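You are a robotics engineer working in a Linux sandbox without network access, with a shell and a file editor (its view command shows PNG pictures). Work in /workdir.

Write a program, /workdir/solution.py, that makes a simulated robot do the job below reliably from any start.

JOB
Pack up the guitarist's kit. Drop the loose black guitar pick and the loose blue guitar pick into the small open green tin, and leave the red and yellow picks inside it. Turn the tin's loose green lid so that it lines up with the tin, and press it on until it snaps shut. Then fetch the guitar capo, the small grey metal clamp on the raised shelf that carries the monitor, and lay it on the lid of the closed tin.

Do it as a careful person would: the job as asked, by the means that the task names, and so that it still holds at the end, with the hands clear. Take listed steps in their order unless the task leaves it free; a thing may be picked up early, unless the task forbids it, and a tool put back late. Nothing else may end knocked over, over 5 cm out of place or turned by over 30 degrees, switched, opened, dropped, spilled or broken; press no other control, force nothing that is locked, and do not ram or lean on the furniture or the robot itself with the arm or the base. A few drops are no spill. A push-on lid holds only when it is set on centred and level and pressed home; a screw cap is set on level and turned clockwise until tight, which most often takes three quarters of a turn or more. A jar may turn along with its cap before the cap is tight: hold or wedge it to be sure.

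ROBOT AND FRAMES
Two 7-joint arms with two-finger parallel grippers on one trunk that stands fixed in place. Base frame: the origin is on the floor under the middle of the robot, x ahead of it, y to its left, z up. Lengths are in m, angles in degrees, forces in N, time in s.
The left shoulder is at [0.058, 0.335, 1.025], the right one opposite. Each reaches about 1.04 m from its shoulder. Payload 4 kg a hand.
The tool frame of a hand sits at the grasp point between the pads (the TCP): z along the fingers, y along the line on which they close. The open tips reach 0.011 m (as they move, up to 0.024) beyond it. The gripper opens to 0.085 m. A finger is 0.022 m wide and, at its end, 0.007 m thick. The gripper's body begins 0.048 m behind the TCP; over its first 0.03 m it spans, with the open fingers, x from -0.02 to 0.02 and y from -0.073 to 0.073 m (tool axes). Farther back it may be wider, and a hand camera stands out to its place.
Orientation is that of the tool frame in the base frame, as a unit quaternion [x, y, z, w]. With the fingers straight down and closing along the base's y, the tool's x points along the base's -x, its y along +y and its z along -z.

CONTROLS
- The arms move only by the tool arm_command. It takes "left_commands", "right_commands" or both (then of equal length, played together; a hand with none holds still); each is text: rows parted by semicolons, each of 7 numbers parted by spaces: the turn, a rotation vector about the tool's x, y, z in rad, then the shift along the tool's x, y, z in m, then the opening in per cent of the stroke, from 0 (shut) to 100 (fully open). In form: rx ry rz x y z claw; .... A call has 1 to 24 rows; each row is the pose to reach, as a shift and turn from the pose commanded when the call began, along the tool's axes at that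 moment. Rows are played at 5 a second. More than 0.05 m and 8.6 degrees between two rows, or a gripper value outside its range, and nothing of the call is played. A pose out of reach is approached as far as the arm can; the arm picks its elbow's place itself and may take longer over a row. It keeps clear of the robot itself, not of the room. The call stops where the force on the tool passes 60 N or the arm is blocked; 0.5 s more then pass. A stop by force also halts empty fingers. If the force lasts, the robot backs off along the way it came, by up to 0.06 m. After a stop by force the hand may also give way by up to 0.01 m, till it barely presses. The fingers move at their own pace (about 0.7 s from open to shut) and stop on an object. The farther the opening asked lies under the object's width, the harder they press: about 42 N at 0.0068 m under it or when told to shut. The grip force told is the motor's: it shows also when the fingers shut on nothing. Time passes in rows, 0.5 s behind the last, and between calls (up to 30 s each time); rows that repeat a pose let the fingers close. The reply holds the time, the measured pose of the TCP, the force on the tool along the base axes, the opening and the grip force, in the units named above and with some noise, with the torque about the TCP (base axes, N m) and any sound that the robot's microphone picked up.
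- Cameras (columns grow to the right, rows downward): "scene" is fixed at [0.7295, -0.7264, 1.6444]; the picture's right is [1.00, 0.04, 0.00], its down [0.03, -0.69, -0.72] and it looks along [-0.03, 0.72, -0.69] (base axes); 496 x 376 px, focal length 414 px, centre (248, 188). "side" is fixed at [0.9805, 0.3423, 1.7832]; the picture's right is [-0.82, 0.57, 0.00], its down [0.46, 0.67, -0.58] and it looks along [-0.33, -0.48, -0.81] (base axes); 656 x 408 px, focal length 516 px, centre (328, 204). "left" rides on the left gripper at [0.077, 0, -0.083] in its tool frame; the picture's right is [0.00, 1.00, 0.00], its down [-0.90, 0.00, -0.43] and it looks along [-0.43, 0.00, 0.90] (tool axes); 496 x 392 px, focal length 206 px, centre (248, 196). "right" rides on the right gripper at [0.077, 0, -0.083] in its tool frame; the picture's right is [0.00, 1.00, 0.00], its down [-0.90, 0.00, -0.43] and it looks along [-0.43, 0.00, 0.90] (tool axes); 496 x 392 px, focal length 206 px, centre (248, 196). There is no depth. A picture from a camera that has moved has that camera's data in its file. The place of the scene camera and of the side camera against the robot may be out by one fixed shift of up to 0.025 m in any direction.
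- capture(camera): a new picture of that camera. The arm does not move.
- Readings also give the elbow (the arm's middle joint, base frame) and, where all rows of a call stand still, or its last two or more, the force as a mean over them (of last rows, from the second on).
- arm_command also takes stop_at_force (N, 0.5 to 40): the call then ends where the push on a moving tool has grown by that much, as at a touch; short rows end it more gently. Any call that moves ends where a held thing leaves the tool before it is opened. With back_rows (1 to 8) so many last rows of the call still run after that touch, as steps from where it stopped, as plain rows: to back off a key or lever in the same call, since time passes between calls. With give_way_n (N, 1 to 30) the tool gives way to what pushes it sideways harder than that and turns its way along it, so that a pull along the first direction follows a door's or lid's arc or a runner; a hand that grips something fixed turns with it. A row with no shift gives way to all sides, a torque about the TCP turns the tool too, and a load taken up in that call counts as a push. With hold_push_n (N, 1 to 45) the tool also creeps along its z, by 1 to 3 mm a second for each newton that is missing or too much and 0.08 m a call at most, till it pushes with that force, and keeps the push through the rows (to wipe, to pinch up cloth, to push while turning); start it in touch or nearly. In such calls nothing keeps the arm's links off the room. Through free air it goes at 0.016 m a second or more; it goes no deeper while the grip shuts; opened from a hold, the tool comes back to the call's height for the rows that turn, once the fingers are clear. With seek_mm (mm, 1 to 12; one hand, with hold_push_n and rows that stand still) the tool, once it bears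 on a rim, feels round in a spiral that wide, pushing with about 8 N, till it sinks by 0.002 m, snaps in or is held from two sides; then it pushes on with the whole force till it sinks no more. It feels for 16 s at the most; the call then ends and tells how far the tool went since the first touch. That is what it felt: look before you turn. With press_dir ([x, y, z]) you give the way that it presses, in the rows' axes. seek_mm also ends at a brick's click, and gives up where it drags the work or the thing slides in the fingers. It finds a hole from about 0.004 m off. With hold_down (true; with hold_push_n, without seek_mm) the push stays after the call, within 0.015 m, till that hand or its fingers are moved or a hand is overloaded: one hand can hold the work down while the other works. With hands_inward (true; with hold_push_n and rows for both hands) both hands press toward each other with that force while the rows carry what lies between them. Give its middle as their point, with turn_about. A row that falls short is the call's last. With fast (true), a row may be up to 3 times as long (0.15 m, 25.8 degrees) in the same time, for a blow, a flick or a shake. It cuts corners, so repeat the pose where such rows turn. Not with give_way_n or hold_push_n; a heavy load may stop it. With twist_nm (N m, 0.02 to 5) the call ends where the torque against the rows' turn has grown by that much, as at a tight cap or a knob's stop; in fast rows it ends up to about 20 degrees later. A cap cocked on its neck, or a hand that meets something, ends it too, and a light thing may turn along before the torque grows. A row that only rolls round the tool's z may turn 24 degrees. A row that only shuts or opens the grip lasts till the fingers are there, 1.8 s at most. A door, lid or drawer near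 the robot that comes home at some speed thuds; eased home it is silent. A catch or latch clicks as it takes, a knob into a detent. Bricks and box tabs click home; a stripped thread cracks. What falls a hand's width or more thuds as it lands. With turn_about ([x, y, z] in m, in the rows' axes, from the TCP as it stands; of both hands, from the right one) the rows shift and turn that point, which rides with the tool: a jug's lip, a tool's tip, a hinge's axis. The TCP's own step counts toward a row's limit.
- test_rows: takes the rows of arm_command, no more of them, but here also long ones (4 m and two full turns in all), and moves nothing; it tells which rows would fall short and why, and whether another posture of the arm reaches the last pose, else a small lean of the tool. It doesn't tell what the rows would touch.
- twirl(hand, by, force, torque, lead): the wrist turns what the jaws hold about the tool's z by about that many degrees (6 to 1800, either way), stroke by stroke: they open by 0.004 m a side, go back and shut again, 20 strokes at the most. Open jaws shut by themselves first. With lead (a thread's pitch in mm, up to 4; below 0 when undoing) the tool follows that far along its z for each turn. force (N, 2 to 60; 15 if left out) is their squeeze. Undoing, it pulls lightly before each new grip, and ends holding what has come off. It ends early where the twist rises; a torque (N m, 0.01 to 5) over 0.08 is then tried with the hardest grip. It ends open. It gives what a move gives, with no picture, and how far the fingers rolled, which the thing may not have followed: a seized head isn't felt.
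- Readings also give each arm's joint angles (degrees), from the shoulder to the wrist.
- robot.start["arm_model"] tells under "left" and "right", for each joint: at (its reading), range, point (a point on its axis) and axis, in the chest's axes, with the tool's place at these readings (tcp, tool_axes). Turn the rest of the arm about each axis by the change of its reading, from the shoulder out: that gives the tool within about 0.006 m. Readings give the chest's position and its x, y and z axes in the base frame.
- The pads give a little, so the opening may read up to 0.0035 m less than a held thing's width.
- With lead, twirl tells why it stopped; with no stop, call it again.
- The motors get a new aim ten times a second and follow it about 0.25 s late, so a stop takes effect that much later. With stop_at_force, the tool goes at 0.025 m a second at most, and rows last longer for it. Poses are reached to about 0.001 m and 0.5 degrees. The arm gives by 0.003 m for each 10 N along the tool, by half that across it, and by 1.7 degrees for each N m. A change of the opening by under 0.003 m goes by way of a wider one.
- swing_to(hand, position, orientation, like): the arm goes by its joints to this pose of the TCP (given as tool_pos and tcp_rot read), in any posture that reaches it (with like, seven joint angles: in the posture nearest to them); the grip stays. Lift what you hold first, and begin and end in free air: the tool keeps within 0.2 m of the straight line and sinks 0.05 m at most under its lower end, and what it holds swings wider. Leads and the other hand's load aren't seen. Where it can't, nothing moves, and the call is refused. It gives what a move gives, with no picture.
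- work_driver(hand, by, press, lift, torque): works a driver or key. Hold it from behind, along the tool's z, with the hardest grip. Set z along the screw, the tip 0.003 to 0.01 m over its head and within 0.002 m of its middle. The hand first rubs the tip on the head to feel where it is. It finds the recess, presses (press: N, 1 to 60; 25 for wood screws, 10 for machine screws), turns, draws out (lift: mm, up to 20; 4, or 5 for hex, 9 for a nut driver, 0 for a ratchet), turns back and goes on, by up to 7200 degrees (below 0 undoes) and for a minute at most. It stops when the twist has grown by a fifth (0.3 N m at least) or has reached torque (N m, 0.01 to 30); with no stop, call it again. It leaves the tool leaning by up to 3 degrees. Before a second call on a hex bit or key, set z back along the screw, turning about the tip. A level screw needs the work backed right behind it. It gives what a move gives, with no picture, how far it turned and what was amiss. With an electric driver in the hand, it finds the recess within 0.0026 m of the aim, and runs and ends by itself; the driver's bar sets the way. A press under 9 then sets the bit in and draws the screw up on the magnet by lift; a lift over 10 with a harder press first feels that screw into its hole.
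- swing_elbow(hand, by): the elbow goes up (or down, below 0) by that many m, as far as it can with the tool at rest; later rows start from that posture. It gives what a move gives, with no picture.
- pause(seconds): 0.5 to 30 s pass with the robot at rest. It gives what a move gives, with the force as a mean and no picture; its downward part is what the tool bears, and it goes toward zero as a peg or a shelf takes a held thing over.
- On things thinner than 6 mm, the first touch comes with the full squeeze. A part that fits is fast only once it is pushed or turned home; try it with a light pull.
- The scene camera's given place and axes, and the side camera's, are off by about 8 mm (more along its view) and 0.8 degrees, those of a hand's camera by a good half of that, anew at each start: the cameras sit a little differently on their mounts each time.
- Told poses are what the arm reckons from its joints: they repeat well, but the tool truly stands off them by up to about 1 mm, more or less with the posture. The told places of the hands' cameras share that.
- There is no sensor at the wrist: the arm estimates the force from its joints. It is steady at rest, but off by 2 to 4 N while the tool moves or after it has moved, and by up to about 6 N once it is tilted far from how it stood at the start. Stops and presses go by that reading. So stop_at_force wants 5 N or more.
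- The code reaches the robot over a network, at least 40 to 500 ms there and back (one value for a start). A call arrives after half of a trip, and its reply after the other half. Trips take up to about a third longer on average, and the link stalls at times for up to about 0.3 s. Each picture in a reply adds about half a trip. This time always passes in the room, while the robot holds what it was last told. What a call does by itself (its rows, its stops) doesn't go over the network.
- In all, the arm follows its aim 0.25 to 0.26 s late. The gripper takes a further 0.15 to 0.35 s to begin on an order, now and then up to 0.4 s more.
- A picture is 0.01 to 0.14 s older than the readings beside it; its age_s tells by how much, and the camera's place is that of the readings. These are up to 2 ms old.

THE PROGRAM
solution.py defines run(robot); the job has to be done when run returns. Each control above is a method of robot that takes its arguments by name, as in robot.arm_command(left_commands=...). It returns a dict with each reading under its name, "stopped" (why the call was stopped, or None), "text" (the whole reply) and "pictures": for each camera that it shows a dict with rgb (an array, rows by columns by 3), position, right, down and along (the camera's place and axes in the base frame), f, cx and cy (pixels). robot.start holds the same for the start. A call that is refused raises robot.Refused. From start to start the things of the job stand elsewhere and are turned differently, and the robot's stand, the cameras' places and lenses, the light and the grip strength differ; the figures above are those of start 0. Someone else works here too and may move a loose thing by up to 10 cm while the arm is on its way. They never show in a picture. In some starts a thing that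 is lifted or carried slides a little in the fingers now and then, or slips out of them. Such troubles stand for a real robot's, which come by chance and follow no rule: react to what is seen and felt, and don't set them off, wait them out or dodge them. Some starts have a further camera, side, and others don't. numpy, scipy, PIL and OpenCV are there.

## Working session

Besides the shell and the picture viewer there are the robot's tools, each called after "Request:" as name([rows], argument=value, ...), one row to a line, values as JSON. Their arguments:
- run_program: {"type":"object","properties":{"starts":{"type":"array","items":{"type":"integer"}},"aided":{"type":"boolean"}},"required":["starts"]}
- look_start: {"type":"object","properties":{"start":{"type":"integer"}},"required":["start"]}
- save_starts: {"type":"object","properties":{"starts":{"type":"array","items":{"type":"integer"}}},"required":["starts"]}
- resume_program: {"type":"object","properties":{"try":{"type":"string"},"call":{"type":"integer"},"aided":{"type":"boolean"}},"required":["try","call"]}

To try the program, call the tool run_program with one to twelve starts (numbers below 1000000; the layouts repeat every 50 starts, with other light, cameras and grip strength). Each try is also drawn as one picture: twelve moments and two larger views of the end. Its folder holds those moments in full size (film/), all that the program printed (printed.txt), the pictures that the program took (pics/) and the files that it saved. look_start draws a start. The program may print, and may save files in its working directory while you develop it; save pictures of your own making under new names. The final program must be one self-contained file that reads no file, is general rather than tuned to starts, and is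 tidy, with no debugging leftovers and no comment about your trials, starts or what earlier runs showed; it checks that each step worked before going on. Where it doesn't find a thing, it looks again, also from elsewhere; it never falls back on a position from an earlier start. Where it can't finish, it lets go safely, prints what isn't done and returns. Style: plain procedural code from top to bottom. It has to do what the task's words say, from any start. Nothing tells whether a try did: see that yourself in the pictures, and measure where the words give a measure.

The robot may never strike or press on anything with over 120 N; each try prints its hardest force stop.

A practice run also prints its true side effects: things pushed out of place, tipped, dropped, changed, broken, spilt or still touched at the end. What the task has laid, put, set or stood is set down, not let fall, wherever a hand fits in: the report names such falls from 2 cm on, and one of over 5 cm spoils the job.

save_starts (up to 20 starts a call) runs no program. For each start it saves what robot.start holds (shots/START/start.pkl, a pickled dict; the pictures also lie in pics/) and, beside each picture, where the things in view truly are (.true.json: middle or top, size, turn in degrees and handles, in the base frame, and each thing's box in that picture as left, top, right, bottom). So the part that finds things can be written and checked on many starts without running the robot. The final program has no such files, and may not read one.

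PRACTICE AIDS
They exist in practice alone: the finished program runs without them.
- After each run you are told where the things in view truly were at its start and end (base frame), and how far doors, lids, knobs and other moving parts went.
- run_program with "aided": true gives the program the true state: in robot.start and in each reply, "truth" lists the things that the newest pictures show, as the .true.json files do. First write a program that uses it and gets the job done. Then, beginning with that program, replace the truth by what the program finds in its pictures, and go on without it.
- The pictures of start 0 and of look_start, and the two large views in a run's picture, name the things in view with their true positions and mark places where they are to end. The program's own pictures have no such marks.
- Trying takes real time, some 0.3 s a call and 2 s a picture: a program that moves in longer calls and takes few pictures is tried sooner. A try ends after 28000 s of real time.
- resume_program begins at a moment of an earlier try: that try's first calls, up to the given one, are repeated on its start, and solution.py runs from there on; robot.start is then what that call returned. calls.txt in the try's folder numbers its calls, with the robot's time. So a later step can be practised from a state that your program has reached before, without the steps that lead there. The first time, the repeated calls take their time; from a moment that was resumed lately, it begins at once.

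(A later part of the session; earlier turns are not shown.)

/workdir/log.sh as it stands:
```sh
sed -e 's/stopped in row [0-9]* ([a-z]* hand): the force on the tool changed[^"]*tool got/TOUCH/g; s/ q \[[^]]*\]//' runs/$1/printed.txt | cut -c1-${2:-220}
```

Request:
run_program(starts=[0], aided=true)

```text
start 0: the program ran to its end; ended at 180 s after 132 calls; force stops 0; side effects: none; picture: runs/008_start0/film.png
truly, at the start (base frame, m): guitar pick middle [0.654, 0.042, 0.821], turned -76.0 degrees; pick tin middle [0.542, 0.092, 0.83], turned 4.0 degrees; guitar pick middle [0.542, 0.0, 0.821], turned -122.0 degrees; guitar capo middle [0.988, -0.308, 0.987], turned -93.0 degrees; tin lid middle [0.63, 0.2, 0.824], turned -90.0 degrees; guitar pick middle [0.542, 0.111, 0.825], turned 94.0 degrees; guitar pick middle [0.545, 0.075, 0.825], turned 94.0 degrees
truly, at the end (base frame, m): guitar pick middle [0.635, 0.04, 0.821], turned -80.0 degrees; pick tin middle [0.542, 0.092, 0.83], turned 4.0 degrees; guitar pick middle [0.542, 0.0, 0.821], turned -122.0 degrees; guitar capo middle [0.988, -0.308, 0.987], turned -93.0 degrees; tin lid middle [0.63, 0.2, 0.824], turned -90.0 degrees; guitar pick middle [0.545, 0.075, 0.825], turned 94.0 degrees; guitar pick middle [0.542, 0.111, 0.825], turned 94.0 degrees; ctrl key middle [0.71, -0.128, 0.827], slid to -0.0 (shut 0.0, open 0.002); shift key middle [0.728, -0.135, 0.827], slid to -0.0 (shut 0.0, open 0.002); caps key middle [0.747, -0.131, 0.827], slid to -0.0 (shut 0.0, open 0.002); fn key middle [0.71, -0.153, 0.827], slid to -0.0 (shut 0.0, open 0.002); tab key middle [0.765, -0.128, 0.827], slid to -0.0 (shut 0.0, open 0.002); grave key middle [0.783, -0.124,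 0.827], slid to -0.0 (shut 0.0, open 0.002); letter z key middle [0.728, -0.165, 0.827], slid to -0.0 (shut 0.0, open 0.002); letter a key middle [0.747, -0.156, 0.827], slid to -0.0 (shut 0.0, open 0.002); alt key middle [0.71, -0.176, 0.827], slid to -0.0 (shut 0.0, open 0.002)
truly, parts that move: ctrl key slides from 0 (shut) to 2 (open) mm: -0 at the start, -0 to -0 on the way, -0 at the end; shift key slides from 0 (shut) to 2 (open) mm: -0 at the start, -0 to -0 on the way, -0 at the end; caps key slides from 0 (shut) to 2 (open) mm: -0 at the start, -0 to -0 on the way, -0 at the end; fn key slides from 0 (shut) to 2 (open) mm: -0 at the start, -0 to -0 on the way, -0 at the end; tab key slides from 0 (shut) to 2 (open) mm: -0 at the start, -0 to -0 on the way, -0 at the end; grave key slides from 0 (shut) to 2 (open) mm: -0 at the start, -0 to -0 on the way, -0 at the end; letter z key slides from 0 (shut) to 2 (open) mm: -0 at the start, -0 to -0 on the way, -0 at the end; letter a key slides from 0 (shut) to 2 (open) mm: -0 at the start, -0 to -0 on the way, -0 at the end
} {'centre': [0.635, 0.038, 0.821], 'yaw': -81.0, 'tilt': 0} {'centre': [0.635, 0.038, 0.821], 'yaw': -81.0, 'tilt': 0}
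RES tilt 30 ask 25.0 pre 0.0 az 99.0 FAIL 0.0253 0.5 0.1 roll -0.20 -0.20 dz 0.4 Fz 2.3 {'centre': [0.635, 0.038, 0.821], 'yaw': -81.0, 'tilt': 0} {'centre': [0.635, 0.038, 0.821], 'yaw': -81.0, 'tilt': 0} {'centre': [0.635, 0.038, 0.821], 'yaw': -81.0, 'tilt': 0}
RES tilt 30 ask 25.0 pre 0.001 az 99.0 OK 0.0253 0.4 0.0 roll -0.13 -0.05 dz 0.3 Fz 3.9 {'centre': [0.635, 0.038, 0.821], 'yaw': -81.0, 'tilt': 0} {'centre': [0.635, 0.038, 0.821], 'yaw': -81.0, 'tilt': 0} {'centre': [0.635, 0.038, 0.831], 'yaw': -81.0, 'tilt': 0}
RES tilt 30 ask 25.0 pre 0.003 az 99.0 FAIL 0.0253 0.1 0.1 roll 0.22 -0.02 dz 0.0 Fz 4.6 {'centre': [0.636, 0.038, 0.821], 'yaw': -81.0, 'tilt': 0} {'centre': [0.638, 0.038, 0.821], 'yaw': -81.0, 'tilt': 0} {'centre': [0.636, 0.038, 0.821], 'yaw': -81.0, 'tilt': 0}
RES tilt 30 ask 24.2 pre 0.0 az 99.0 OK 0.0248 0.0 0.7 roll 0.22 0.22 dz 0.5 Fz 1.2 {'centre': [0.636, 0.038, 0.821], 'yaw': -81.0, 'tilt': 0} {'centre': [0.635, 0.038, 0.821], 'yaw': -81.0, 'tilt': 0} {'centre': [0.635, 0.038, 0.833], 'yaw': -81.0, 'tilt': 0}
RES tilt 30 ask 24.2 pre 0.001 az 100.0 OK 0.0253 0.3 0.6 roll -0.24 -0.24 dz 0.3 Fz 2.9 {'centre': [0.635, 0.038, 0.821], 'yaw': -80.0, 'tilt': 0} {'centre': [0.635, 0.038, 0.821], 'yaw': -80.0, 'tilt': 0} {'centre': [0.635, 0.038, 0.831], 'yaw': -80.0, 'tilt': 0}
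RES tilt 30 ask 24.2 pre 0.003 az 100.0 OK 0.0253 3.2 3.2 roll -0.17 -0.08 dz 0.4 Fz 6.5 {'centre': [0.636, 0.038, 0.821], 'yaw': -80.0, 'tilt': 0} {'centre': [0.636, 0.038, 0.821], 'yaw': -80.0, 'tilt': 0} {'centre': [0.637, 0.039, 0.83], 'yaw': -80.0, 'tilt': 0}
RES tilt 30 ask 23.4 pre 0.0 az 100.0 OK 0.0248 5.1 4.6 roll 0.19 0.04 dz 0.4 Fz 1.9 {'centre': [0.636, 0.039, 0.821], 'yaw': -80.0, 'tilt': 0} {'centre': [0.636, 0.039, 0.821], 'yaw': -80.0, 'tilt': 1} {'centre': [0.636, 0.039, 0.833], 'yaw': -80.0, 'tilt': 1}
RES tilt 30 ask 23.4 pre 0.001 az 100.0 OK 0.0248 4.4 5.1 roll 0.08 -0.01 dz 0.4 Fz 3.5 {'centre': [0.635, 0.039, 0.821], 'yaw': -80.0, 'tilt': 0} {'centre': [0.635, 0.039, 0.821], 'yaw': -80.0, 'tilt': 0} {'centre': [0.635, 0.039, 0.831], 'yaw': -80.0, 'tilt': 0}
RES tilt 30 ask 23.4 pre 0.003 az 100.0 OK 0.0248 5.1 4.3 roll 0.09 -0.05 dz 0.4 Fz 5.7 {'centre': [0.635, 0.039, 0.821], 'yaw': -80.0, 'tilt': 0} {'centre': [0.636, 0.038, 0.821], 'yaw': -80.0, 'tilt': 0} {'centre': [0.635, 0.039, 0.829], 'yaw': -80.0, 'tilt': 0}
```

```bash
cd /workdir; sh log.sh 008_start0 400 | grep '^RES' | sed "s/'centre': //g; s/'yaw': //g; s/'tilt': //g"
```

```text
RES tilt 0 ask 25.0 pre 0.0 az 104.0 FAIL 0.0248 0.5 0.1 roll 0.23 0.09 dz 0.5 Fz 1.3 {[0.654, 0.042, 0.821], -76.0, 0} {[0.654, 0.041, 0.821], -76.0, 1} {[0.654, 0.042, 0.821], -76.0, 0}
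RES tilt 0 ask 25.0 pre 0.001 az 104.0 FAIL 0.0248 0.9 0.1 roll -0.16 -0.09 dz 0.2 Fz 2.9 {[0.654, 0.042, 0.821], -76.0, 0} {[0.654, 0.041, 0.821], -76.0, 0} {[0.654, 0.042, 0.821], -76.0, 0}
RES tilt 0 ask 25.0 pre 0.003 az 104.0 FAIL 0.0253 0.7 0.0 roll -0.09 -0.07 dz 0.4 Fz 5.8 {[0.654, 0.042, 0.821], -76.0, 0} {[0.654, 0.042, 0.821], -76.0, 0} {[0.653, 0.042, 0.821], -76.0, 0}
RES tilt 0 ask 24.2 pre 0.0 az 104.0 FAIL 0.0243 0.9 0.0 roll -0.09 -0.23 dz 1.1 Fz 1.6 {[0.653, 0.042, 0.821], -76.0, 0} {[0.654, 0.042, 0.821], -76.0, 1} {[0.653, 0.042, 0.821], -76.0, 0}
RES tilt 0 ask 24.2 pre 0.001 az 104.0 FAIL 0.0243 0.8 0.2 roll 0.00 -0.23 dz 0.6 Fz 3.0 {[0.653, 0.042, 0.821], -76.0, 0} {[0.653, 0.042, 0.821], -76.0, 0} {[0.653, 0.042, 0.821], -76.0, 0}
RES tilt 0 ask 24.2 pre 0.003 az 104.0 FAIL 0.0248 1.6 0.1 roll -0.16 -0.07 dz 0.5 Fz 5.3 {[0.653, 0.042, 0.821], -76.0, 0} {[0.653, 0.041, 0.821], -76.0, 2} {[0.653, 0.043, 0.821], -77.0, 0}
RES tilt 0 ask 23.4 pre 0.0 az 103.0 FAIL 0.0237 0.1 0.0 roll 0.41 0.32 dz 1.2 Fz 0.6 {[0.653, 0.043, 0.821], -77.0, 0} {[0.654, 0.043, 0.821], -77.0, 2} {[0.654, 0.043, 0.821], -77.0, 0}
RES tilt 0 ask 23.4 pre 0.001 az 103.0 FAIL 0.0237 1.4 0.0 roll -0.16 -0.23 dz 1.0 Fz 2.7 {[0.654, 0.043, 0.821], -77.0, 0} {[0.655, 0.043, 0.821], -77.0, 3} {[0.655, 0.043, 0.821], -78.0, 0}
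RES tilt 0 ask 23.4 pre 0.003 az 102.0 FAIL 0.024 2.2 0.0 roll -0.07 -0.31 dz 1.1 Fz 6.4 {[0.655, 0.043, 0.821], -78.0, 0} {[0.656, 0.043, 0.821], -78.0, 1} {[0.655, 0.044, 0.821], -78.0, 0}
RES tilt 15 ask 25.0 pre 0.0 az 102.0 FAIL 0.0253 0.2 0.0 roll 0.23 0.23 dz 0.4 Fz 0.8 {[0.655, 0.044, 0.821], -78.0, 0} {[0.655, 0.044, 0.821], -78.0, 0} {[0.654, 0.044, 0.821], -78.0, 0}
RES tilt 15 ask 25.0 pre 0.001 az 102.0 FAIL 0.0253 1.0 0.0 roll -0.14 -0.13 dz 0.4 Fz 3.5 {[0.654, 0.044, 0.821], -78.0, 0} {[0.654, 0.044, 0.821], -78.0, 0} {[0.653, 0.044, 0.821], -78.0, 0}
RES tilt 15 ask 25.0 pre 0.003 az 102.0 FAIL 0.0285 0.0 0.0 roll -0.14 -0.10 dz 0.3 Fz 3.8 {[0.653, 0.044, 0.821], -78.0, 0} {[0.653, 0.044, 0.821], -76.0, 0} {[0.653, 0.044, 0.821], -77.0, 0}
RES tilt 15 ask 24.2 pre 0.0 az 103.0 OK 0.0248 1.5 1.3 roll 0.19 0.19 dz 0.6 Fz 1.7 {[0.653, 0.044, 0.821], -77.0, 0} {[0.653, 0.044, 0.821], -77.0, 0} {[0.653, 0.045, 0.833], -77.0, 0}
RES tilt 15 ask 24.2 pre 0.001 az 103.0 OK 0.0248 1.3 1.2 roll 0.15 0.15 dz 0.3 Fz 3.2 {[0.653, 0.044, 0.821], -77.0, 0} {[0.653, 0.044, 0.821], -77.0, 0} {[0.653, 0.043, 0.832], -77.0, 0}
RES tilt 15 ask 24.2 pre 0.003 az 103.0 OK 0.0248 3.6 2.8 roll -0.13 -0.05 dz 0.4 Fz 6.1 {[0.652, 0.043, 0.821], -77.0, 0} {[0.652, 0.043, 0.821], -77.0, 0} {[0.651, 0.043, 0.83], -77.0, 0}
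RES tilt 15 ask 23.4 pre 0.0 az 104.0 FAIL 0.0232 0.1 0.1 roll 0.03 -0.13 dz 1.5 Fz 0.4 {[0.652, 0.043, 0.821], -76.0, 0} {[0.642, 0.04, 0.821], -77.0, 0} {[0.642, 0.04, 0.821], -77.0, 0}
RES tilt 15 ask 23.4 pre 0.001 az 103.0 OK 0.0253 5.6 5.5 roll -0.10 -0.01 dz 0.4 Fz 4.0 {[0.642, 0.04, 0.821], -77.0, 0} {[0.642, 0.04, 0.822], -77.0, 6} {[0.643, 0.04, 0.833], -77.0, 6}
RES tilt 15 ask 23.4 pre 0.003 az 103.0 FAIL 0.0232 0.3 0.1 roll 0.07 -0.06 dz 1.9 Fz 1.0 {[0.642, 0.04, 0.821], -77.0, 0} {[0.635, 0.038, 0.821], -81.0, 0} {[0.635, 0.038, 0.821], -81.0, 0}
RES tilt 30 ask 25.0 pre 0.0 az 99.0 FAIL 0.0253 0.5 0.1 roll -0.20 -0.20 dz 0.4 Fz 2.3 {[0.635, 0.038, 0.821], -81.0, 0} {[0.635, 0.038, 0.821], -81.0, 0} {[0.635, 0.038, 0.821], -81.0, 0}
RES tilt 30 ask 25.0 pre 0.001 az 99.0 OK 0.0253 0.4 0.0 roll -0.13 -0.05 dz 0.3 Fz 3.9 {[0.635, 0.038, 0.821], -81.0, 0} {[0.635, 0.038, 0.821], -81.0, 0} {[0.635, 0.038, 0.831], -81.0, 0}
RES tilt 30 ask 25.0 pre 0.003 az 99.0 FAIL 0.0253 0.1 0.1 roll 0.22 -0.02 dz 0.0 Fz 4.6 {[0.636, 0.038, 0.821], -81.0, 0} {[0.638, 0.038, 0.821], -81.0, 0} {[0.636, 0.038, 0.821], -81.0, 0}
RES tilt 30 ask 24.2 pre 0.0 az 99.0 OK 0.0248 0.0 0.7 roll 0.22 0.22 dz 0.5 Fz 1.2 {[0.636, 0.038, 0.821], -81.0, 0} {[0.635, 0.038, 0.821], -81.0, 0} {[0.635, 0.038, 0.833], -81.0, 0}
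RES tilt 30 ask 24.2 pre 0.001 az 100.0 OK 0.0253 0.3 0.6 roll -0.24 -0.24 dz 0.3 Fz 2.9 {[0.635, 0.038, 0.821], -80.0, 0} {[0.635, 0.038, 0.821], -80.0, 0} {[0.635, 0.038, 0.831], -80.0, 0}
RES tilt 30 ask 24.2 pre 0.003 az 100.0 OK 0.0253 3.2 3.2 roll -0.17 -0.08 dz 0.4 Fz 6.5 {[0.636, 0.038, 0.821], -80.0, 0} {[0.636, 0.038, 0.821], -80.0, 0} {[0.637, 0.039, 0.83], -80.0, 0}
RES tilt 30 ask 23.4 pre 0.0 az 100.0 OK 0.0248 5.1 4.6 roll 0.19 0.04 dz 0.4 Fz 1.9 {[0.636, 0.039, 0.821], -80.0, 0} {[0.636, 0.039, 0.821], -80.0, 1} {[0.636, 0.039, 0.833], -80.0, 1}
RES tilt 30 ask 23.4 pre 0.001 az 100.0 OK 0.0248 4.4 5.1 roll 0.08 -0.01 dz 0.4 Fz 3.5 {[0.635, 0.039, 0.821], -80.0, 0} {[0.635, 0.039, 0.821], -80.0, 0} {[0.635, 0.039, 0.831], -80.0, 0}
RES tilt 30 ask 23.4 pre 0.003 az 100.0 OK 0.0248 5.1 4.3 roll 0.09 -0.05 dz 0.4 Fz 5.7 {[0.635, 0.039, 0.821], -80.0, 0} {[0.636, 0.038, 0.821], -80.0, 0} {[0.635, 0.039, 0.829], -80.0, 0}
```

```bash
cd /workdir; cat > lib1.py <<'E'
import numpy as np, pickle, time
from scipy.spatial.transform import Rotation as Rot
np.set_printoptions(precision=4,suppress=True,linewidth=200)
DESK=0.82
SH={'left':np.array([0.058,0.335,1.025]),'right':np.array([0.058,-0.335,1.025])}
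def frame(az,tilt):
    az,tilt=np.radians([az,tilt])
    z=np.array([np.cos(az)*np.sin(tilt),np.sin(az)*np.sin(tilt),-np.cos(tilt)])
    y=np.array([np.sin(az),-np.cos(az),0])
    return np.column_stack([np.cross(y,z),y,z])
def ev(az): return np.array([np.cos(np.radians(az)),np.sin(np.radians(az)),0])
def wrap(a): return (a+180)%360-180
G={}; QUIET=set()
def init(robot):
    G['robot']=robot; G['r']=robot.start; G['truth']=robot.start.get('truth')
    for h in('left','right'):
        G[h]=pose(h); G[h+'gap']=robot.start[h+'_finger_gap']; G[h+'at']=angles(h)
def pose(h): return np.array(G['r'][h+'_tool_pos']),Rot.from_quat(G['r'][h+'_tcp_rot']).as_matrix()
def bearing(h,p): d=p-SH[h]; return np.degrees(np.arctan2(d[1],d[0]))
def angles(h):
    p,R=pose(h); az=np.degrees(np.arctan2(R[0,1],-R[1,1])); b=bearing(h,p)
    return b+wrap(az-b),np.degrees(np.arctan2(R[:,2]@ev(az),-R[2,2]))
def reach(h,p,az,tilt): return np.linalg.norm(p-0.31*frame(az,tilt)[:,2]-SH[h])
def note(tag,h,r):
    G['r']=r; G['truth']=r.get('truth')
    extra=[l for l in r['text'].split('\n') if not l.startswith(('left','right','chest','time','stopped'))]
    if tag.split()[0] not in QUIET or extra: print(tag,f"t={r['time']}",'stop:',r['stopped'] and r['stopped'][:90],'pos',r[h+'_tool_pos'],'F',r[h+'_force'],'gap',r[h+'_finger_gap'],r[h+'_finger_force'],'q',r[h+'_joint angles'],extra)
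def go(h,p=None,az=None,tilt=None,gap=None,step=0.045,hold=0,tag='go',**k):
    p0=G[h][0]; a0,t0=G[h+'at']
    p=p0 if p is None else np.array(p,float); az=a0 if az is None else az; tilt=t0 if tilt is None else tilt
    b=bearing(h,p); az=b+wrap(az-b)
    gap=G[h+'gap'] if gap is None else gap; G[h+'gap']=gap
    n=int(max(1,np.ceil(np.linalg.norm(p-p0)/step),np.ceil(np.hypot(az-a0,tilt-t0)/7.5)))
    way=[(p0+(p-p0)*s,a0+(az-a0)*s,t0+(tilt-t0)*s) for s in np.minimum(np.arange(1,n+1+hold)/n,1)]
    for i in range(0,len(way),22):
        q0,R0=G[h]; part=way[i:i+22]
        rows=';'.join(' '.join(f'{v:.5f}' for v in [*Rot.from_matrix(R0.T@frame(a,t)).as_rotvec(),*(R0.T@(q-q0)),min(100,gap/0.000851)]) for q,a,t in part)
        r=G['robot'].arm_command(**{h+'_commands':rows},**k); note(f'{tag} {p} {az:.0f} {tilt:.0f}',h,r)
        q,a,t=part[-1]; G[h]=(q,frame(a,t)); G[h+'at']=(a,t)
        if r['stopped'] or 'hold_push_n' in k:
            G[h]=pose(h); G[h+'at']=angles(h); break
        if np.linalg.norm(pose(h)[0]-q)>0.005: print('OFF TRACK',q,pose(h)[0],r[h+'_joint angles'])
    return r
def up(h,dz,**k): return go(h,G[h][0]+[0,0,dz],**k)
def cap(c):
    r=G['robot'].capture(camera=c); G['truth']=r.get('truth'); return r['pictures'][c]
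def things(name): return [t for t in G['truth'] if t['name']==name]
def tell(*names):
    for n in names:
        for t in things(n): print('   TRUE',n,t['centre'],t['yaw'],t['tilt'],t['foot_top_z'])
def near(c): 
    ts=things('guitar pick'); t=min(ts,key=lambda t:np.linalg.norm(np.array(t['centre'][:2])-c[:2])); return {k:t[k] for k in('centre','yaw','tilt')}
def tip(g): return 0.0243-(0.0572-np.sqrt(0.0572**2-(g/2-0.005)**2))
def corner(az,tilt,g):
    R=frame(az,tilt)
    return R[:,2]*tip(g)-R[:,0]*0.011*np.sign(tilt)
E
cat > e5.py <<'E'
QUIET={'go','touch','shut','lift'}
def run(robot):
    init(robot)
    h='right'; c=np.array([0.654,0.042])
    go('left',[0.35,0.45,1.15])
    go(h,[0.62,0.0,0.95],20,30,0.031); cap(h)
    T=[(t,o,0.0235) for t in (45,60,35) for o in (0,0.001,-0.001,0.002,-0.002,0.003,-0.003)]+[(t,0,g) for t in (45,60) for g in (0.0225,0.021,0.019)]
    for tilt,off,ask in T:
        t=near(c); c=np.array(t['centre'])
        az=(t['yaw']+60)%180-60
        if tilt==45 and off==0: print(az, reach(h,c,az,tilt))
        p=np.array([c[0],c[1],DESK])-corner(az,tilt,0.031)+off*ev(az)
        go(h,p+[0,0,0.012],az,tilt,0.031)
        go(h,p+[0,0,-0.006],step=0.003,stop_at_force=5,tag='touch')
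        z0=pose(h)[0][2]; e=(pose(h)[0]-p)@ev(az)
        r=up(h,-0.0005,gap=ask,hold=2,tag='shut')
        a=near(c); z=pose(h)[0][2]
        r2=up(h,0.012,step=0.006,tag='lift'); b=near(c)
        ok=b['centre'][2]>0.826
        print('RES tilt',tilt,'off',off,'%.4f'%e,'ask',ask,'az',az,'OK' if ok else 'FAIL',r[h+'_finger_gap'],r[h+'_finger_force'],r2[h+'_finger_force'],'z0 %.1f dz %.1f'%((z0-p[2])*1000,(z-z0)*1000),t,a,b)
        if ok: go(h,p+[0,0,0.002]); go(h,gap=0.036)
E
cat lib1.py e5.py > solution.py; sed -i 's/h=.right.; c=np.array(\[0.654,0.042\])/h="right"; c=np.array([0.542,0.0])/; s/go(h,\[0.62,0.0,0.95\],20,30,0.031)/go(h,[0.55,0.0,0.95],50,30,0.031)/' solution.py
```

```text
(no output)
```

Request:
run_program(starts=[0], aided=true)

```text
start 0: the program ran to its end; ended at 205 s after 127 calls; force stops 0; side effects: none; picture: runs/009_start0/film.png
truly, at the start (base frame, m): guitar pick middle [0.654, 0.042, 0.821], turned -76.0 degrees; pick tin middle [0.542, 0.092, 0.83], turned 4.0 degrees; guitar pick middle [0.542, 0.0, 0.821], turned -122.0 degrees; guitar capo middle [0.988, -0.308, 0.987], turned -93.0 degrees; tin lid middle [0.63, 0.2, 0.824], turned -90.0 degrees; guitar pick middle [0.542, 0.111, 0.825], turned 94.0 degrees; guitar pick middle [0.545, 0.075, 0.825], turned 94.0 degrees
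truly, at the end (base frame, m): guitar pick middle [0.654, 0.042, 0.821], turned -76.0 degrees; pick tin middle [0.542, 0.097, 0.83], turned 2.0 degrees; guitar pick middle [0.513, 0.038, 0.821], turned -145.0 degrees; guitar capo middle [0.988, -0.308, 0.987], turned -93.0 degrees; tin lid middle [0.63, 0.2, 0.824], turned -90.0 degrees; guitar pick middle [0.545, 0.08, 0.825], turned 92.0 degrees; guitar pick middle [0.543, 0.115, 0.825], turned 92.0 degrees; ctrl key middle [0.71, -0.128, 0.827], slid to -0.0 (shut 0.0, open 0.002); fn key middle [0.71, -0.153, 0.827], slid to -0.0 (shut 0.0, open 0.002); shift key middle [0.728, -0.135, 0.827], slid to -0.0 (shut 0.0, open 0.002); alt key middle [0.71, -0.176, 0.827], slid to -0.0 (shut 0.0, open 0.002); caps key middle [0.747, -0.131, 0.827], slid to -0.0 (shut 0.0, open 0.002); letter z key middle [0.728, -0.165, 0.827], slid to -0.0 (shut 0.0, open 0.002); letter a key middle [0.747, -0.156, 0.827], slid to -0.0 (shut 0.0, open 0.002); tab key middle [0.765, -0.128, 0.827], slid to -0.0 (shut 0.0, open 0.002); letter x key middle [0.728, -0.183, 0.827], slid to -0.0 (shut 0.0, open 0.002)
truly, parts that move: ctrl key slides from 0 (shut) to 2 (open) mm: -0 at the start, -0 to -0 on the way, -0 at the end; fn key slides from 0 (shut) to 2 (open) mm: -0 at the start, -0 to -0 on the way, -0 at the end; shift key slides from 0 (shut) to 2 (open) mm: -0 at the start, -0 to -0 on the way, -0 at the end; caps key slides from 0 (shut) to 2 (open) mm: -0 at the start, -0 to -0 on the way, -0 at the end; alt key slides from 0 (shut) to 2 (open) mm: -0 at the start, -0 to -0 on the way, -0 at the end; letter z key slides from 0 (shut) to 2 (open) mm: -0 at the start, -0 to -0 on the way, -0 at the end; tab key slides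 from 0 (shut) to 2 (open) mm: -0 at the start, -0 to -0 on the way, -0 at the end; letter a key slides from 0 (shut) to 2 (open) mm: -0 at the start, -0 to -0 on the way, -0 at the end
21], 'yaw': -141.0, 'tilt': 0} {'centre': [0.526, 0.021, 0.821], 'yaw': -141.0, 'tilt': 0}
RES tilt 35 off -0.002 0.0002 ask 0.0235 az 39.0 OK 0.0248 3.6 4.2 z0 -0.2 dz 0.5 {'centre': [0.526, 0.021, 0.821], 'yaw': -141.0, 'tilt': 0} {'centre': [0.525, 0.021, 0.821], 'yaw': -141.0, 'tilt': 0} {'centre': [0.526, 0.022, 0.832], 'yaw': -141.0, 'tilt': 0}
RES tilt 35 off 0.003 0.0005 ask 0.0235 az 39.0 FAIL 0.0232 0.0 0.0 z0 0.2 dz 0.4 {'centre': [0.525, 0.022, 0.821], 'yaw': -141.0, 'tilt': 0} {'centre': [0.522, 0.024, 0.821], 'yaw': -137.0, 'tilt': 0} {'centre': [0.522, 0.024, 0.821], 'yaw': -137.0, 'tilt': 0}
RES tilt 35 off -0.003 -0.0007 ask 0.0235 az 43.0 FAIL 0.0237 1.1 0.1 z0 -0.2 dz 0.6 {'centre': [0.522, 0.024, 0.821], 'yaw': -137.0, 'tilt': 0} {'centre': [0.521, 0.025, 0.821], 'yaw': -138.0, 'tilt': 3} {'centre': [0.521, 0.025, 0.821], 'yaw': -139.0, 'tilt': 0}
41.0 0.3681226615763917
RES tilt 45 off 0 0.0010 ask 0.0225 az 41.0 FAIL 0.0227 3.1 0.0 z0 0.0 dz 0.7 {'centre': [0.521, 0.025, 0.821], 'yaw': -139.0, 'tilt': 0} {'centre': [0.521, 0.026, 0.821], 'yaw': -138.0, 'tilt': 2} {'centre': [0.519, 0.026, 0.821], 'yaw': -139.0, 'tilt': 0}
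41.0 0.36709864116099533
RES tilt 45 off 0 0.0004 ask 0.021 az 41.0 FAIL 0.0203 0.5 0.1 z0 -0.1 dz 1.3 {'centre': [0.519, 0.026, 0.821], 'yaw': -139.0, 'tilt': 0} {'centre': [0.518, 0.028, 0.821], 'yaw': -138.0, 'tilt': 1} {'centre': [0.518, 0.028, 0.821], 'yaw': -138.0, 'tilt': 0}
42.0 0.3678260987333087
RES tilt 45 off 0 0.0001 ask 0.019 az 42.0 FAIL 0.0168 0.6 0.0 z0 -0.2 dz 1.8 {'centre': [0.518, 0.028, 0.821], 'yaw': -138.0, 'tilt': 0} {'centre': [0.516, 0.031, 0.821], 'yaw': -137.0, 'tilt': 0} {'centre': [0.515, 0.032, 0.821], 'yaw': -138.0, 'tilt': 0}
RES tilt 60 off 0 0.0007 ask 0.0225 az 42.0 OK 0.0256 13.0 12.5 z0 -0.2 dz 0.3 {'centre': [0.515, 0.032, 0.821], 'yaw': -138.0, 'tilt': 0} {'centre': [0.515, 0.032, 0.821], 'yaw': -138.0, 'tilt': 0} {'centre': [0.514, 0.032, 0.831], 'yaw': -138.0, 'tilt': 0}
RES tilt 60 off 0 -0.0001 ask 0.021 az 42.0 FAIL 0.02 0.1 1.1 z0 0.2 dz 1.0 {'centre': [0.514, 0.032, 0.821], 'yaw': -138.0, 'tilt': 0} {'centre': [0.514, 0.034, 0.821], 'yaw': -141.0, 'tilt': 2} {'centre': [0.513, 0.035, 0.821], 'yaw': -141.0, 'tilt': 4}
RES tilt 60 off 0 0.0001 ask 0.019 az 39.0 FAIL 0.0192 0.2 0.0 z0 -0.3 dz 1.6 {'centre': [0.513, 0.035, 0.821], 'yaw': -141.0, 'tilt': 4} {'centre': [0.513, 0.039, 0.821], 'yaw': -144.0, 'tilt': 2} {'centre': [0.513, 0.038, 0.821], 'yaw': -145.0, 'tilt': 0}
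```

```bash
cd /workdir; sh log.sh 009_start0 400 | sed "s/'centre': //g; s/'yaw': //g; s/'tilt': //g"
```

```text
58.0 0.39720247704079753
RES tilt 45 off 0 -0.0001 ask 0.0235 az 58.0 FAIL 0.0232 0.0 0.1 z0 0.1 dz 0.9 {[0.542, 0.0, 0.821], -122.0, 0} {[0.543, 0.003, 0.821], -126.0, 0} {[0.543, 0.003, 0.821], -126.0, 0}
RES tilt 45 off 0.001 0.0005 ask 0.0235 az 54.0 OK 0.0253 5.0 5.4 z0 -0.1 dz 0.3 {[0.543, 0.003, 0.821], -126.0, 0} {[0.542, 0.003, 0.822], -126.0, 6} {[0.543, 0.002, 0.833], -126.0, 6}
RES tilt 45 off -0.001 -0.0003 ask 0.0235 az 54.0 FAIL 0.0216 0.0 0.0 z0 0.0 dz 0.3 {[0.542, 0.002, 0.821], -126.0, 0} {[0.542, 0.005, 0.821], -134.0, 0} {[0.542, 0.005, 0.821], -134.0, 0}
RES tilt 45 off 0.002 0.0000 ask 0.0235 az 46.0 OK 0.0253 6.6 6.8 z0 0.0 dz 0.2 {[0.542, 0.005, 0.821], -134.0, 0} {[0.542, 0.006, 0.821], -133.0, 3} {[0.542, 0.005, 0.832], -133.0, 3}
RES tilt 45 off -0.002 -0.0004 ask 0.0235 az 47.0 FAIL 0.0232 0.1 0.1 z0 -0.3 dz 0.4 {[0.542, 0.005, 0.821], -133.0, 0} {[0.542, 0.006, 0.821], -135.0, 0} {[0.542, 0.006, 0.821], -135.0, 0}
RES tilt 45 off 0.003 -0.0000 ask 0.0235 az 45.0 OK 0.0253 5.4 5.1 z0 -0.1 dz 0.4 {[0.542, 0.006, 0.821], -135.0, 0} {[0.542, 0.006, 0.822], -135.0, 5} {[0.542, 0.006, 0.833], -135.0, 5}
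RES tilt 45 off -0.003 0.0002 ask 0.0235 az 45.0 FAIL 0.0237 0.2 0.0 z0 -0.1 dz 0.4 {[0.542, 0.006, 0.821], -135.0, 0} {[0.541, 0.008, 0.821], -136.0, 0} {[0.541, 0.008, 0.821], -136.0, 0}
RES tilt 60 off 0 0.0002 ask 0.0235 az 44.0 OK 0.0256 5.8 6.4 z0 -0.1 dz 0.3 {[0.541, 0.008, 0.821], -136.0, 0} {[0.541, 0.008, 0.821], -136.0, 0} {[0.541, 0.008, 0.832], -136.0, 0}
RES tilt 60 off 0.001 -0.0001 ask 0.0235 az 44.0 FAIL 0.0232 0.0 0.1 z0 0.1 dz 0.8 {[0.54, 0.008, 0.821], -136.0, 0} {[0.538, 0.011, 0.821], -135.0, 0} {[0.538, 0.011, 0.821], -135.0, 0}
RES tilt 60 off -0.001 0.0000 ask 0.0235 az 45.0 FAIL 0.0237 0.2 0.1 z0 -0.2 dz 0.3 {[0.538, 0.011, 0.821], -135.0, 0} {[0.54, 0.015, 0.821], -144.0, 0} {[0.54, 0.015, 0.821], -144.0, 0}
RES tilt 60 off 0.002 0.0003 ask 0.0235 az 36.0 FAIL 0.0232 0.0 0.1 z0 0.0 dz 0.3 {[0.54, 0.015, 0.821], -144.0, 0} {[0.539, 0.015, 0.822], -144.0, 12} {[0.538, 0.015, 0.821], -144.0, 0}
RES tilt 60 off -0.002 -0.0002 ask 0.0235 az 36.0 FAIL 0.0237 0.1 0.1 z0 0.2 dz 0.3 {[0.538, 0.015, 0.821], -144.0, 0} {[0.538, 0.017, 0.821], -145.0, 0} {[0.538, 0.017, 0.821], -145.0, 0}
RES tilt 60 off 0.003 -0.0002 ask 0.0235 az 35.0 FAIL 0.0253 4.6 0.2 z0 -0.1 dz 0.6 {[0.538, 0.017, 0.821], -145.0, 0} {[0.538, 0.015, 0.822], -144.0, 7} {[0.536, 0.016, 0.821], -143.0, 0}
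RES tilt 60 off -0.003 0.0000 ask 0.0235 az 37.0 FAIL 0.0237 0.0 0.1 z0 -0.3 dz 0.2 {[0.536, 0.016, 0.821], -143.0, 0} {[0.535, 0.017, 0.821], -144.0, 0} {[0.535, 0.017, 0.821], -144.0, 0}
RES tilt 35 off 0 -0.0010 ask 0.0235 az 36.0 FAIL 0.0243 1.9 0.1 z0 0.1 dz 0.4 {[0.535, 0.017, 0.821], -144.0, 0} {[0.535, 0.018, 0.821], -144.0, 2} {[0.535, 0.018, 0.821], -146.0, 0}
RES tilt 35 off 0.001 0.0003 ask 0.0235 az 34.0 FAIL 0.0232 0.2 0.0 z0 -0.0 dz 1.0 {[0.535, 0.018, 0.821], -146.0, 0} {[0.534, 0.021, 0.822], -142.0, 9} {[0.533, 0.02, 0.821], -142.0, 0}
RES tilt 35 off -0.001 0.0004 ask 0.0235 az 38.0 OK 0.0248 4.5 4.6 z0 -0.0 dz 0.3 {[0.533, 0.02, 0.821], -142.0, 0} {[0.532, 0.02, 0.821], -142.0, 0} {[0.533, 0.021, 0.831], -142.0, 0}
RES tilt 35 off 0.002 -0.0004 ask 0.0235 az 38.0 FAIL 0.0224 0.5 0.0 z0 -0.1 dz 0.5 {[0.532, 0.02, 0.821], -142.0, 0} {[0.526, 0.021, 0.821], -141.0, 0} {[0.526, 0.021, 0.821], -141.0, 0}
RES tilt 35 off -0.002 0.0002 ask 0.0235 az 39.0 OK 0.0248 3.6 4.2 z0 -0.2 dz 0.5 {[0.526, 0.021, 0.821], -141.0, 0} {[0.525, 0.021, 0.821], -141.0, 0} {[0.526, 0.022, 0.832], -141.0, 0}
RES tilt 35 off 0.003 0.0005 ask 0.0235 az 39.0 FAIL 0.0232 0.0 0.0 z0 0.2 dz 0.4 {[0.525, 0.022, 0.821], -141.0, 0} {[0.522, 0.024, 0.821], -137.0, 0} {[0.522, 0.024, 0.821], -137.0, 0}
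RES tilt 35 off -0.003 -0.0007 ask 0.0235 az 43.0 FAIL 0.0237 1.1 0.1 z0 -0.2 dz 0.6 {[0.522, 0.024, 0.821], -137.0, 0} {[0.521, 0.025, 0.821], -138.0, 3} {[0.521, 0.025, 0.821], -139.0, 0}
41.0 0.3681226615763917
RES tilt 45 off 0 0.0010 ask 0.0225 az 41.0 FAIL 0.0227 3.1 0.0 z0 0.0 dz 0.7 {[0.521, 0.025, 0.821], -139.0, 0} {[0.521, 0.026, 0.821], -138.0, 2} {[0.519, 0.026, 0.821], -139.0, 0}
41.0 0.36709864116099533
RES tilt 45 off 0 0.0004 ask 0.021 az 41.0 FAIL 0.0203 0.5 0.1 z0 -0.1 dz 1.3 {[0.519, 0.026, 0.821], -139.0, 0} {[0.518, 0.028, 0.821], -138.0, 1} {[0.518, 0.028, 0.821], -138.0, 0}
42.0 0.3678260987333087
RES tilt 45 off 0 0.0001 ask 0.019 az 42.0 FAIL 0.0168 0.6 0.0 z0 -0.2 dz 1.8 {[0.518, 0.028, 0.821], -138.0, 0} {[0.516, 0.031, 0.821], -137.0, 0} {[0.515, 0.032, 0.821], -138.0, 0}
RES tilt 60 off 0 0.0007 ask 0.0225 az 42.0 OK 0.0256 13.0 12.5 z0 -0.2 dz 0.3 {[0.515, 0.032, 0.821], -138.0, 0} {[0.515, 0.032, 0.821], -138.0, 0} {[0.514, 0.032, 0.831], -138.0, 0}
RES tilt 60 off 0 -0.0001 ask 0.021 az 42.0 FAIL 0.02 0.1 1.1 z0 0.2 dz 1.0 {[0.514, 0.032, 0.821], -138.0, 0} {[0.514, 0.034, 0.821], -141.0, 2} {[0.513, 0.035, 0.821], -141.0, 4}
RES tilt 60 off 0 0.0001 ask 0.019 az 39.0 FAIL 0.0192 0.2 0.0 z0 -0.3 dz 1.6 {[0.513, 0.035, 0.821], -141.0, 4} {[0.513, 0.039, 0.821], -144.0, 2} {[0.513, 0.038, 0.821], -145.0, 0}
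```

```bash
cd /workdir; cat > e6.py <<'E'
QUIET={'go','touch','shut','lift'}
def run(robot):
    init(robot)
    rng=np.random.default_rng(int(robot.start['left_tool_pos'][0]*1e4))
    P=[np.array(t['centre']) for t in things('guitar pick') if t['centre'][2]<0.823]
    for k,c in enumerate(P):
        h=min(SH,key=lambda h:np.linalg.norm(c-SH[h])); o='left' if h=='right' else 'right'
        up(o,0.05); go(o,[0.35,0.45 if o=='left' else -0.45,1.15])
        go(h,c+[0,0,0.12],bearing(h,c),10,0.031); cap(h)
        T=[(t,o,g) for t in (7,12) for o in (-0.001,-0.0025,-0.004) for g in (0.0242,0.0232)]
        for i in rng.permutation(len(T)):
            tilt,off,ask=T[i]
            t=near(c); c=np.array(t['centre']); b=bearing(h,c)
            az=(t['yaw']-b+90)%180-90+b
            p=np.array([c[0],c[1],DESK])-corner(az,tilt,0.031)+off*ev(az)
            go(h,p+[0,0,0.008],az,tilt,0.031)
            go(h,p+[0,0,-0.006],step=0.003,stop_at_force=5,tag='touch')
            z0=pose(h)[0][2]; e=(pose(h)[0]-p)@ev(az)
            r=up(h,-0.0005,gap=ask,hold=2,tag='shut')
            a=near(c); z=pose(h)[0][2]
            r2=up(h,0.012,step=0.006,tag='lift'); b=near(c)
            ok=b['centre'][2]>0.826
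            print('RES',k,h[0],'tilt',tilt,'off',off,'%.4f'%e,'ask',ask,'az %.0f'%az,'OK' if ok else 'FAIL',r[h+'_finger_gap'],r[h+'_finger_force'],r2[h+'_finger_force'],'z0 %.1f dz %.1f'%((z0-p[2])*1000,(z-z0)*1000),t,a,b)
            if ok: go(h,p+[0,0,0.002]); go(h,gap=0.036)
        up(h,0.1)
E
cat lib1.py e6.py > solution.py; cat > res.sh <<'E'
for r in "$@"; do echo $r; sh log.sh $r 400 | sed "s/'centre': //g; s/'yaw': //g; s/'tilt': //g" | sort; done
E
```

```text
(no output)
```

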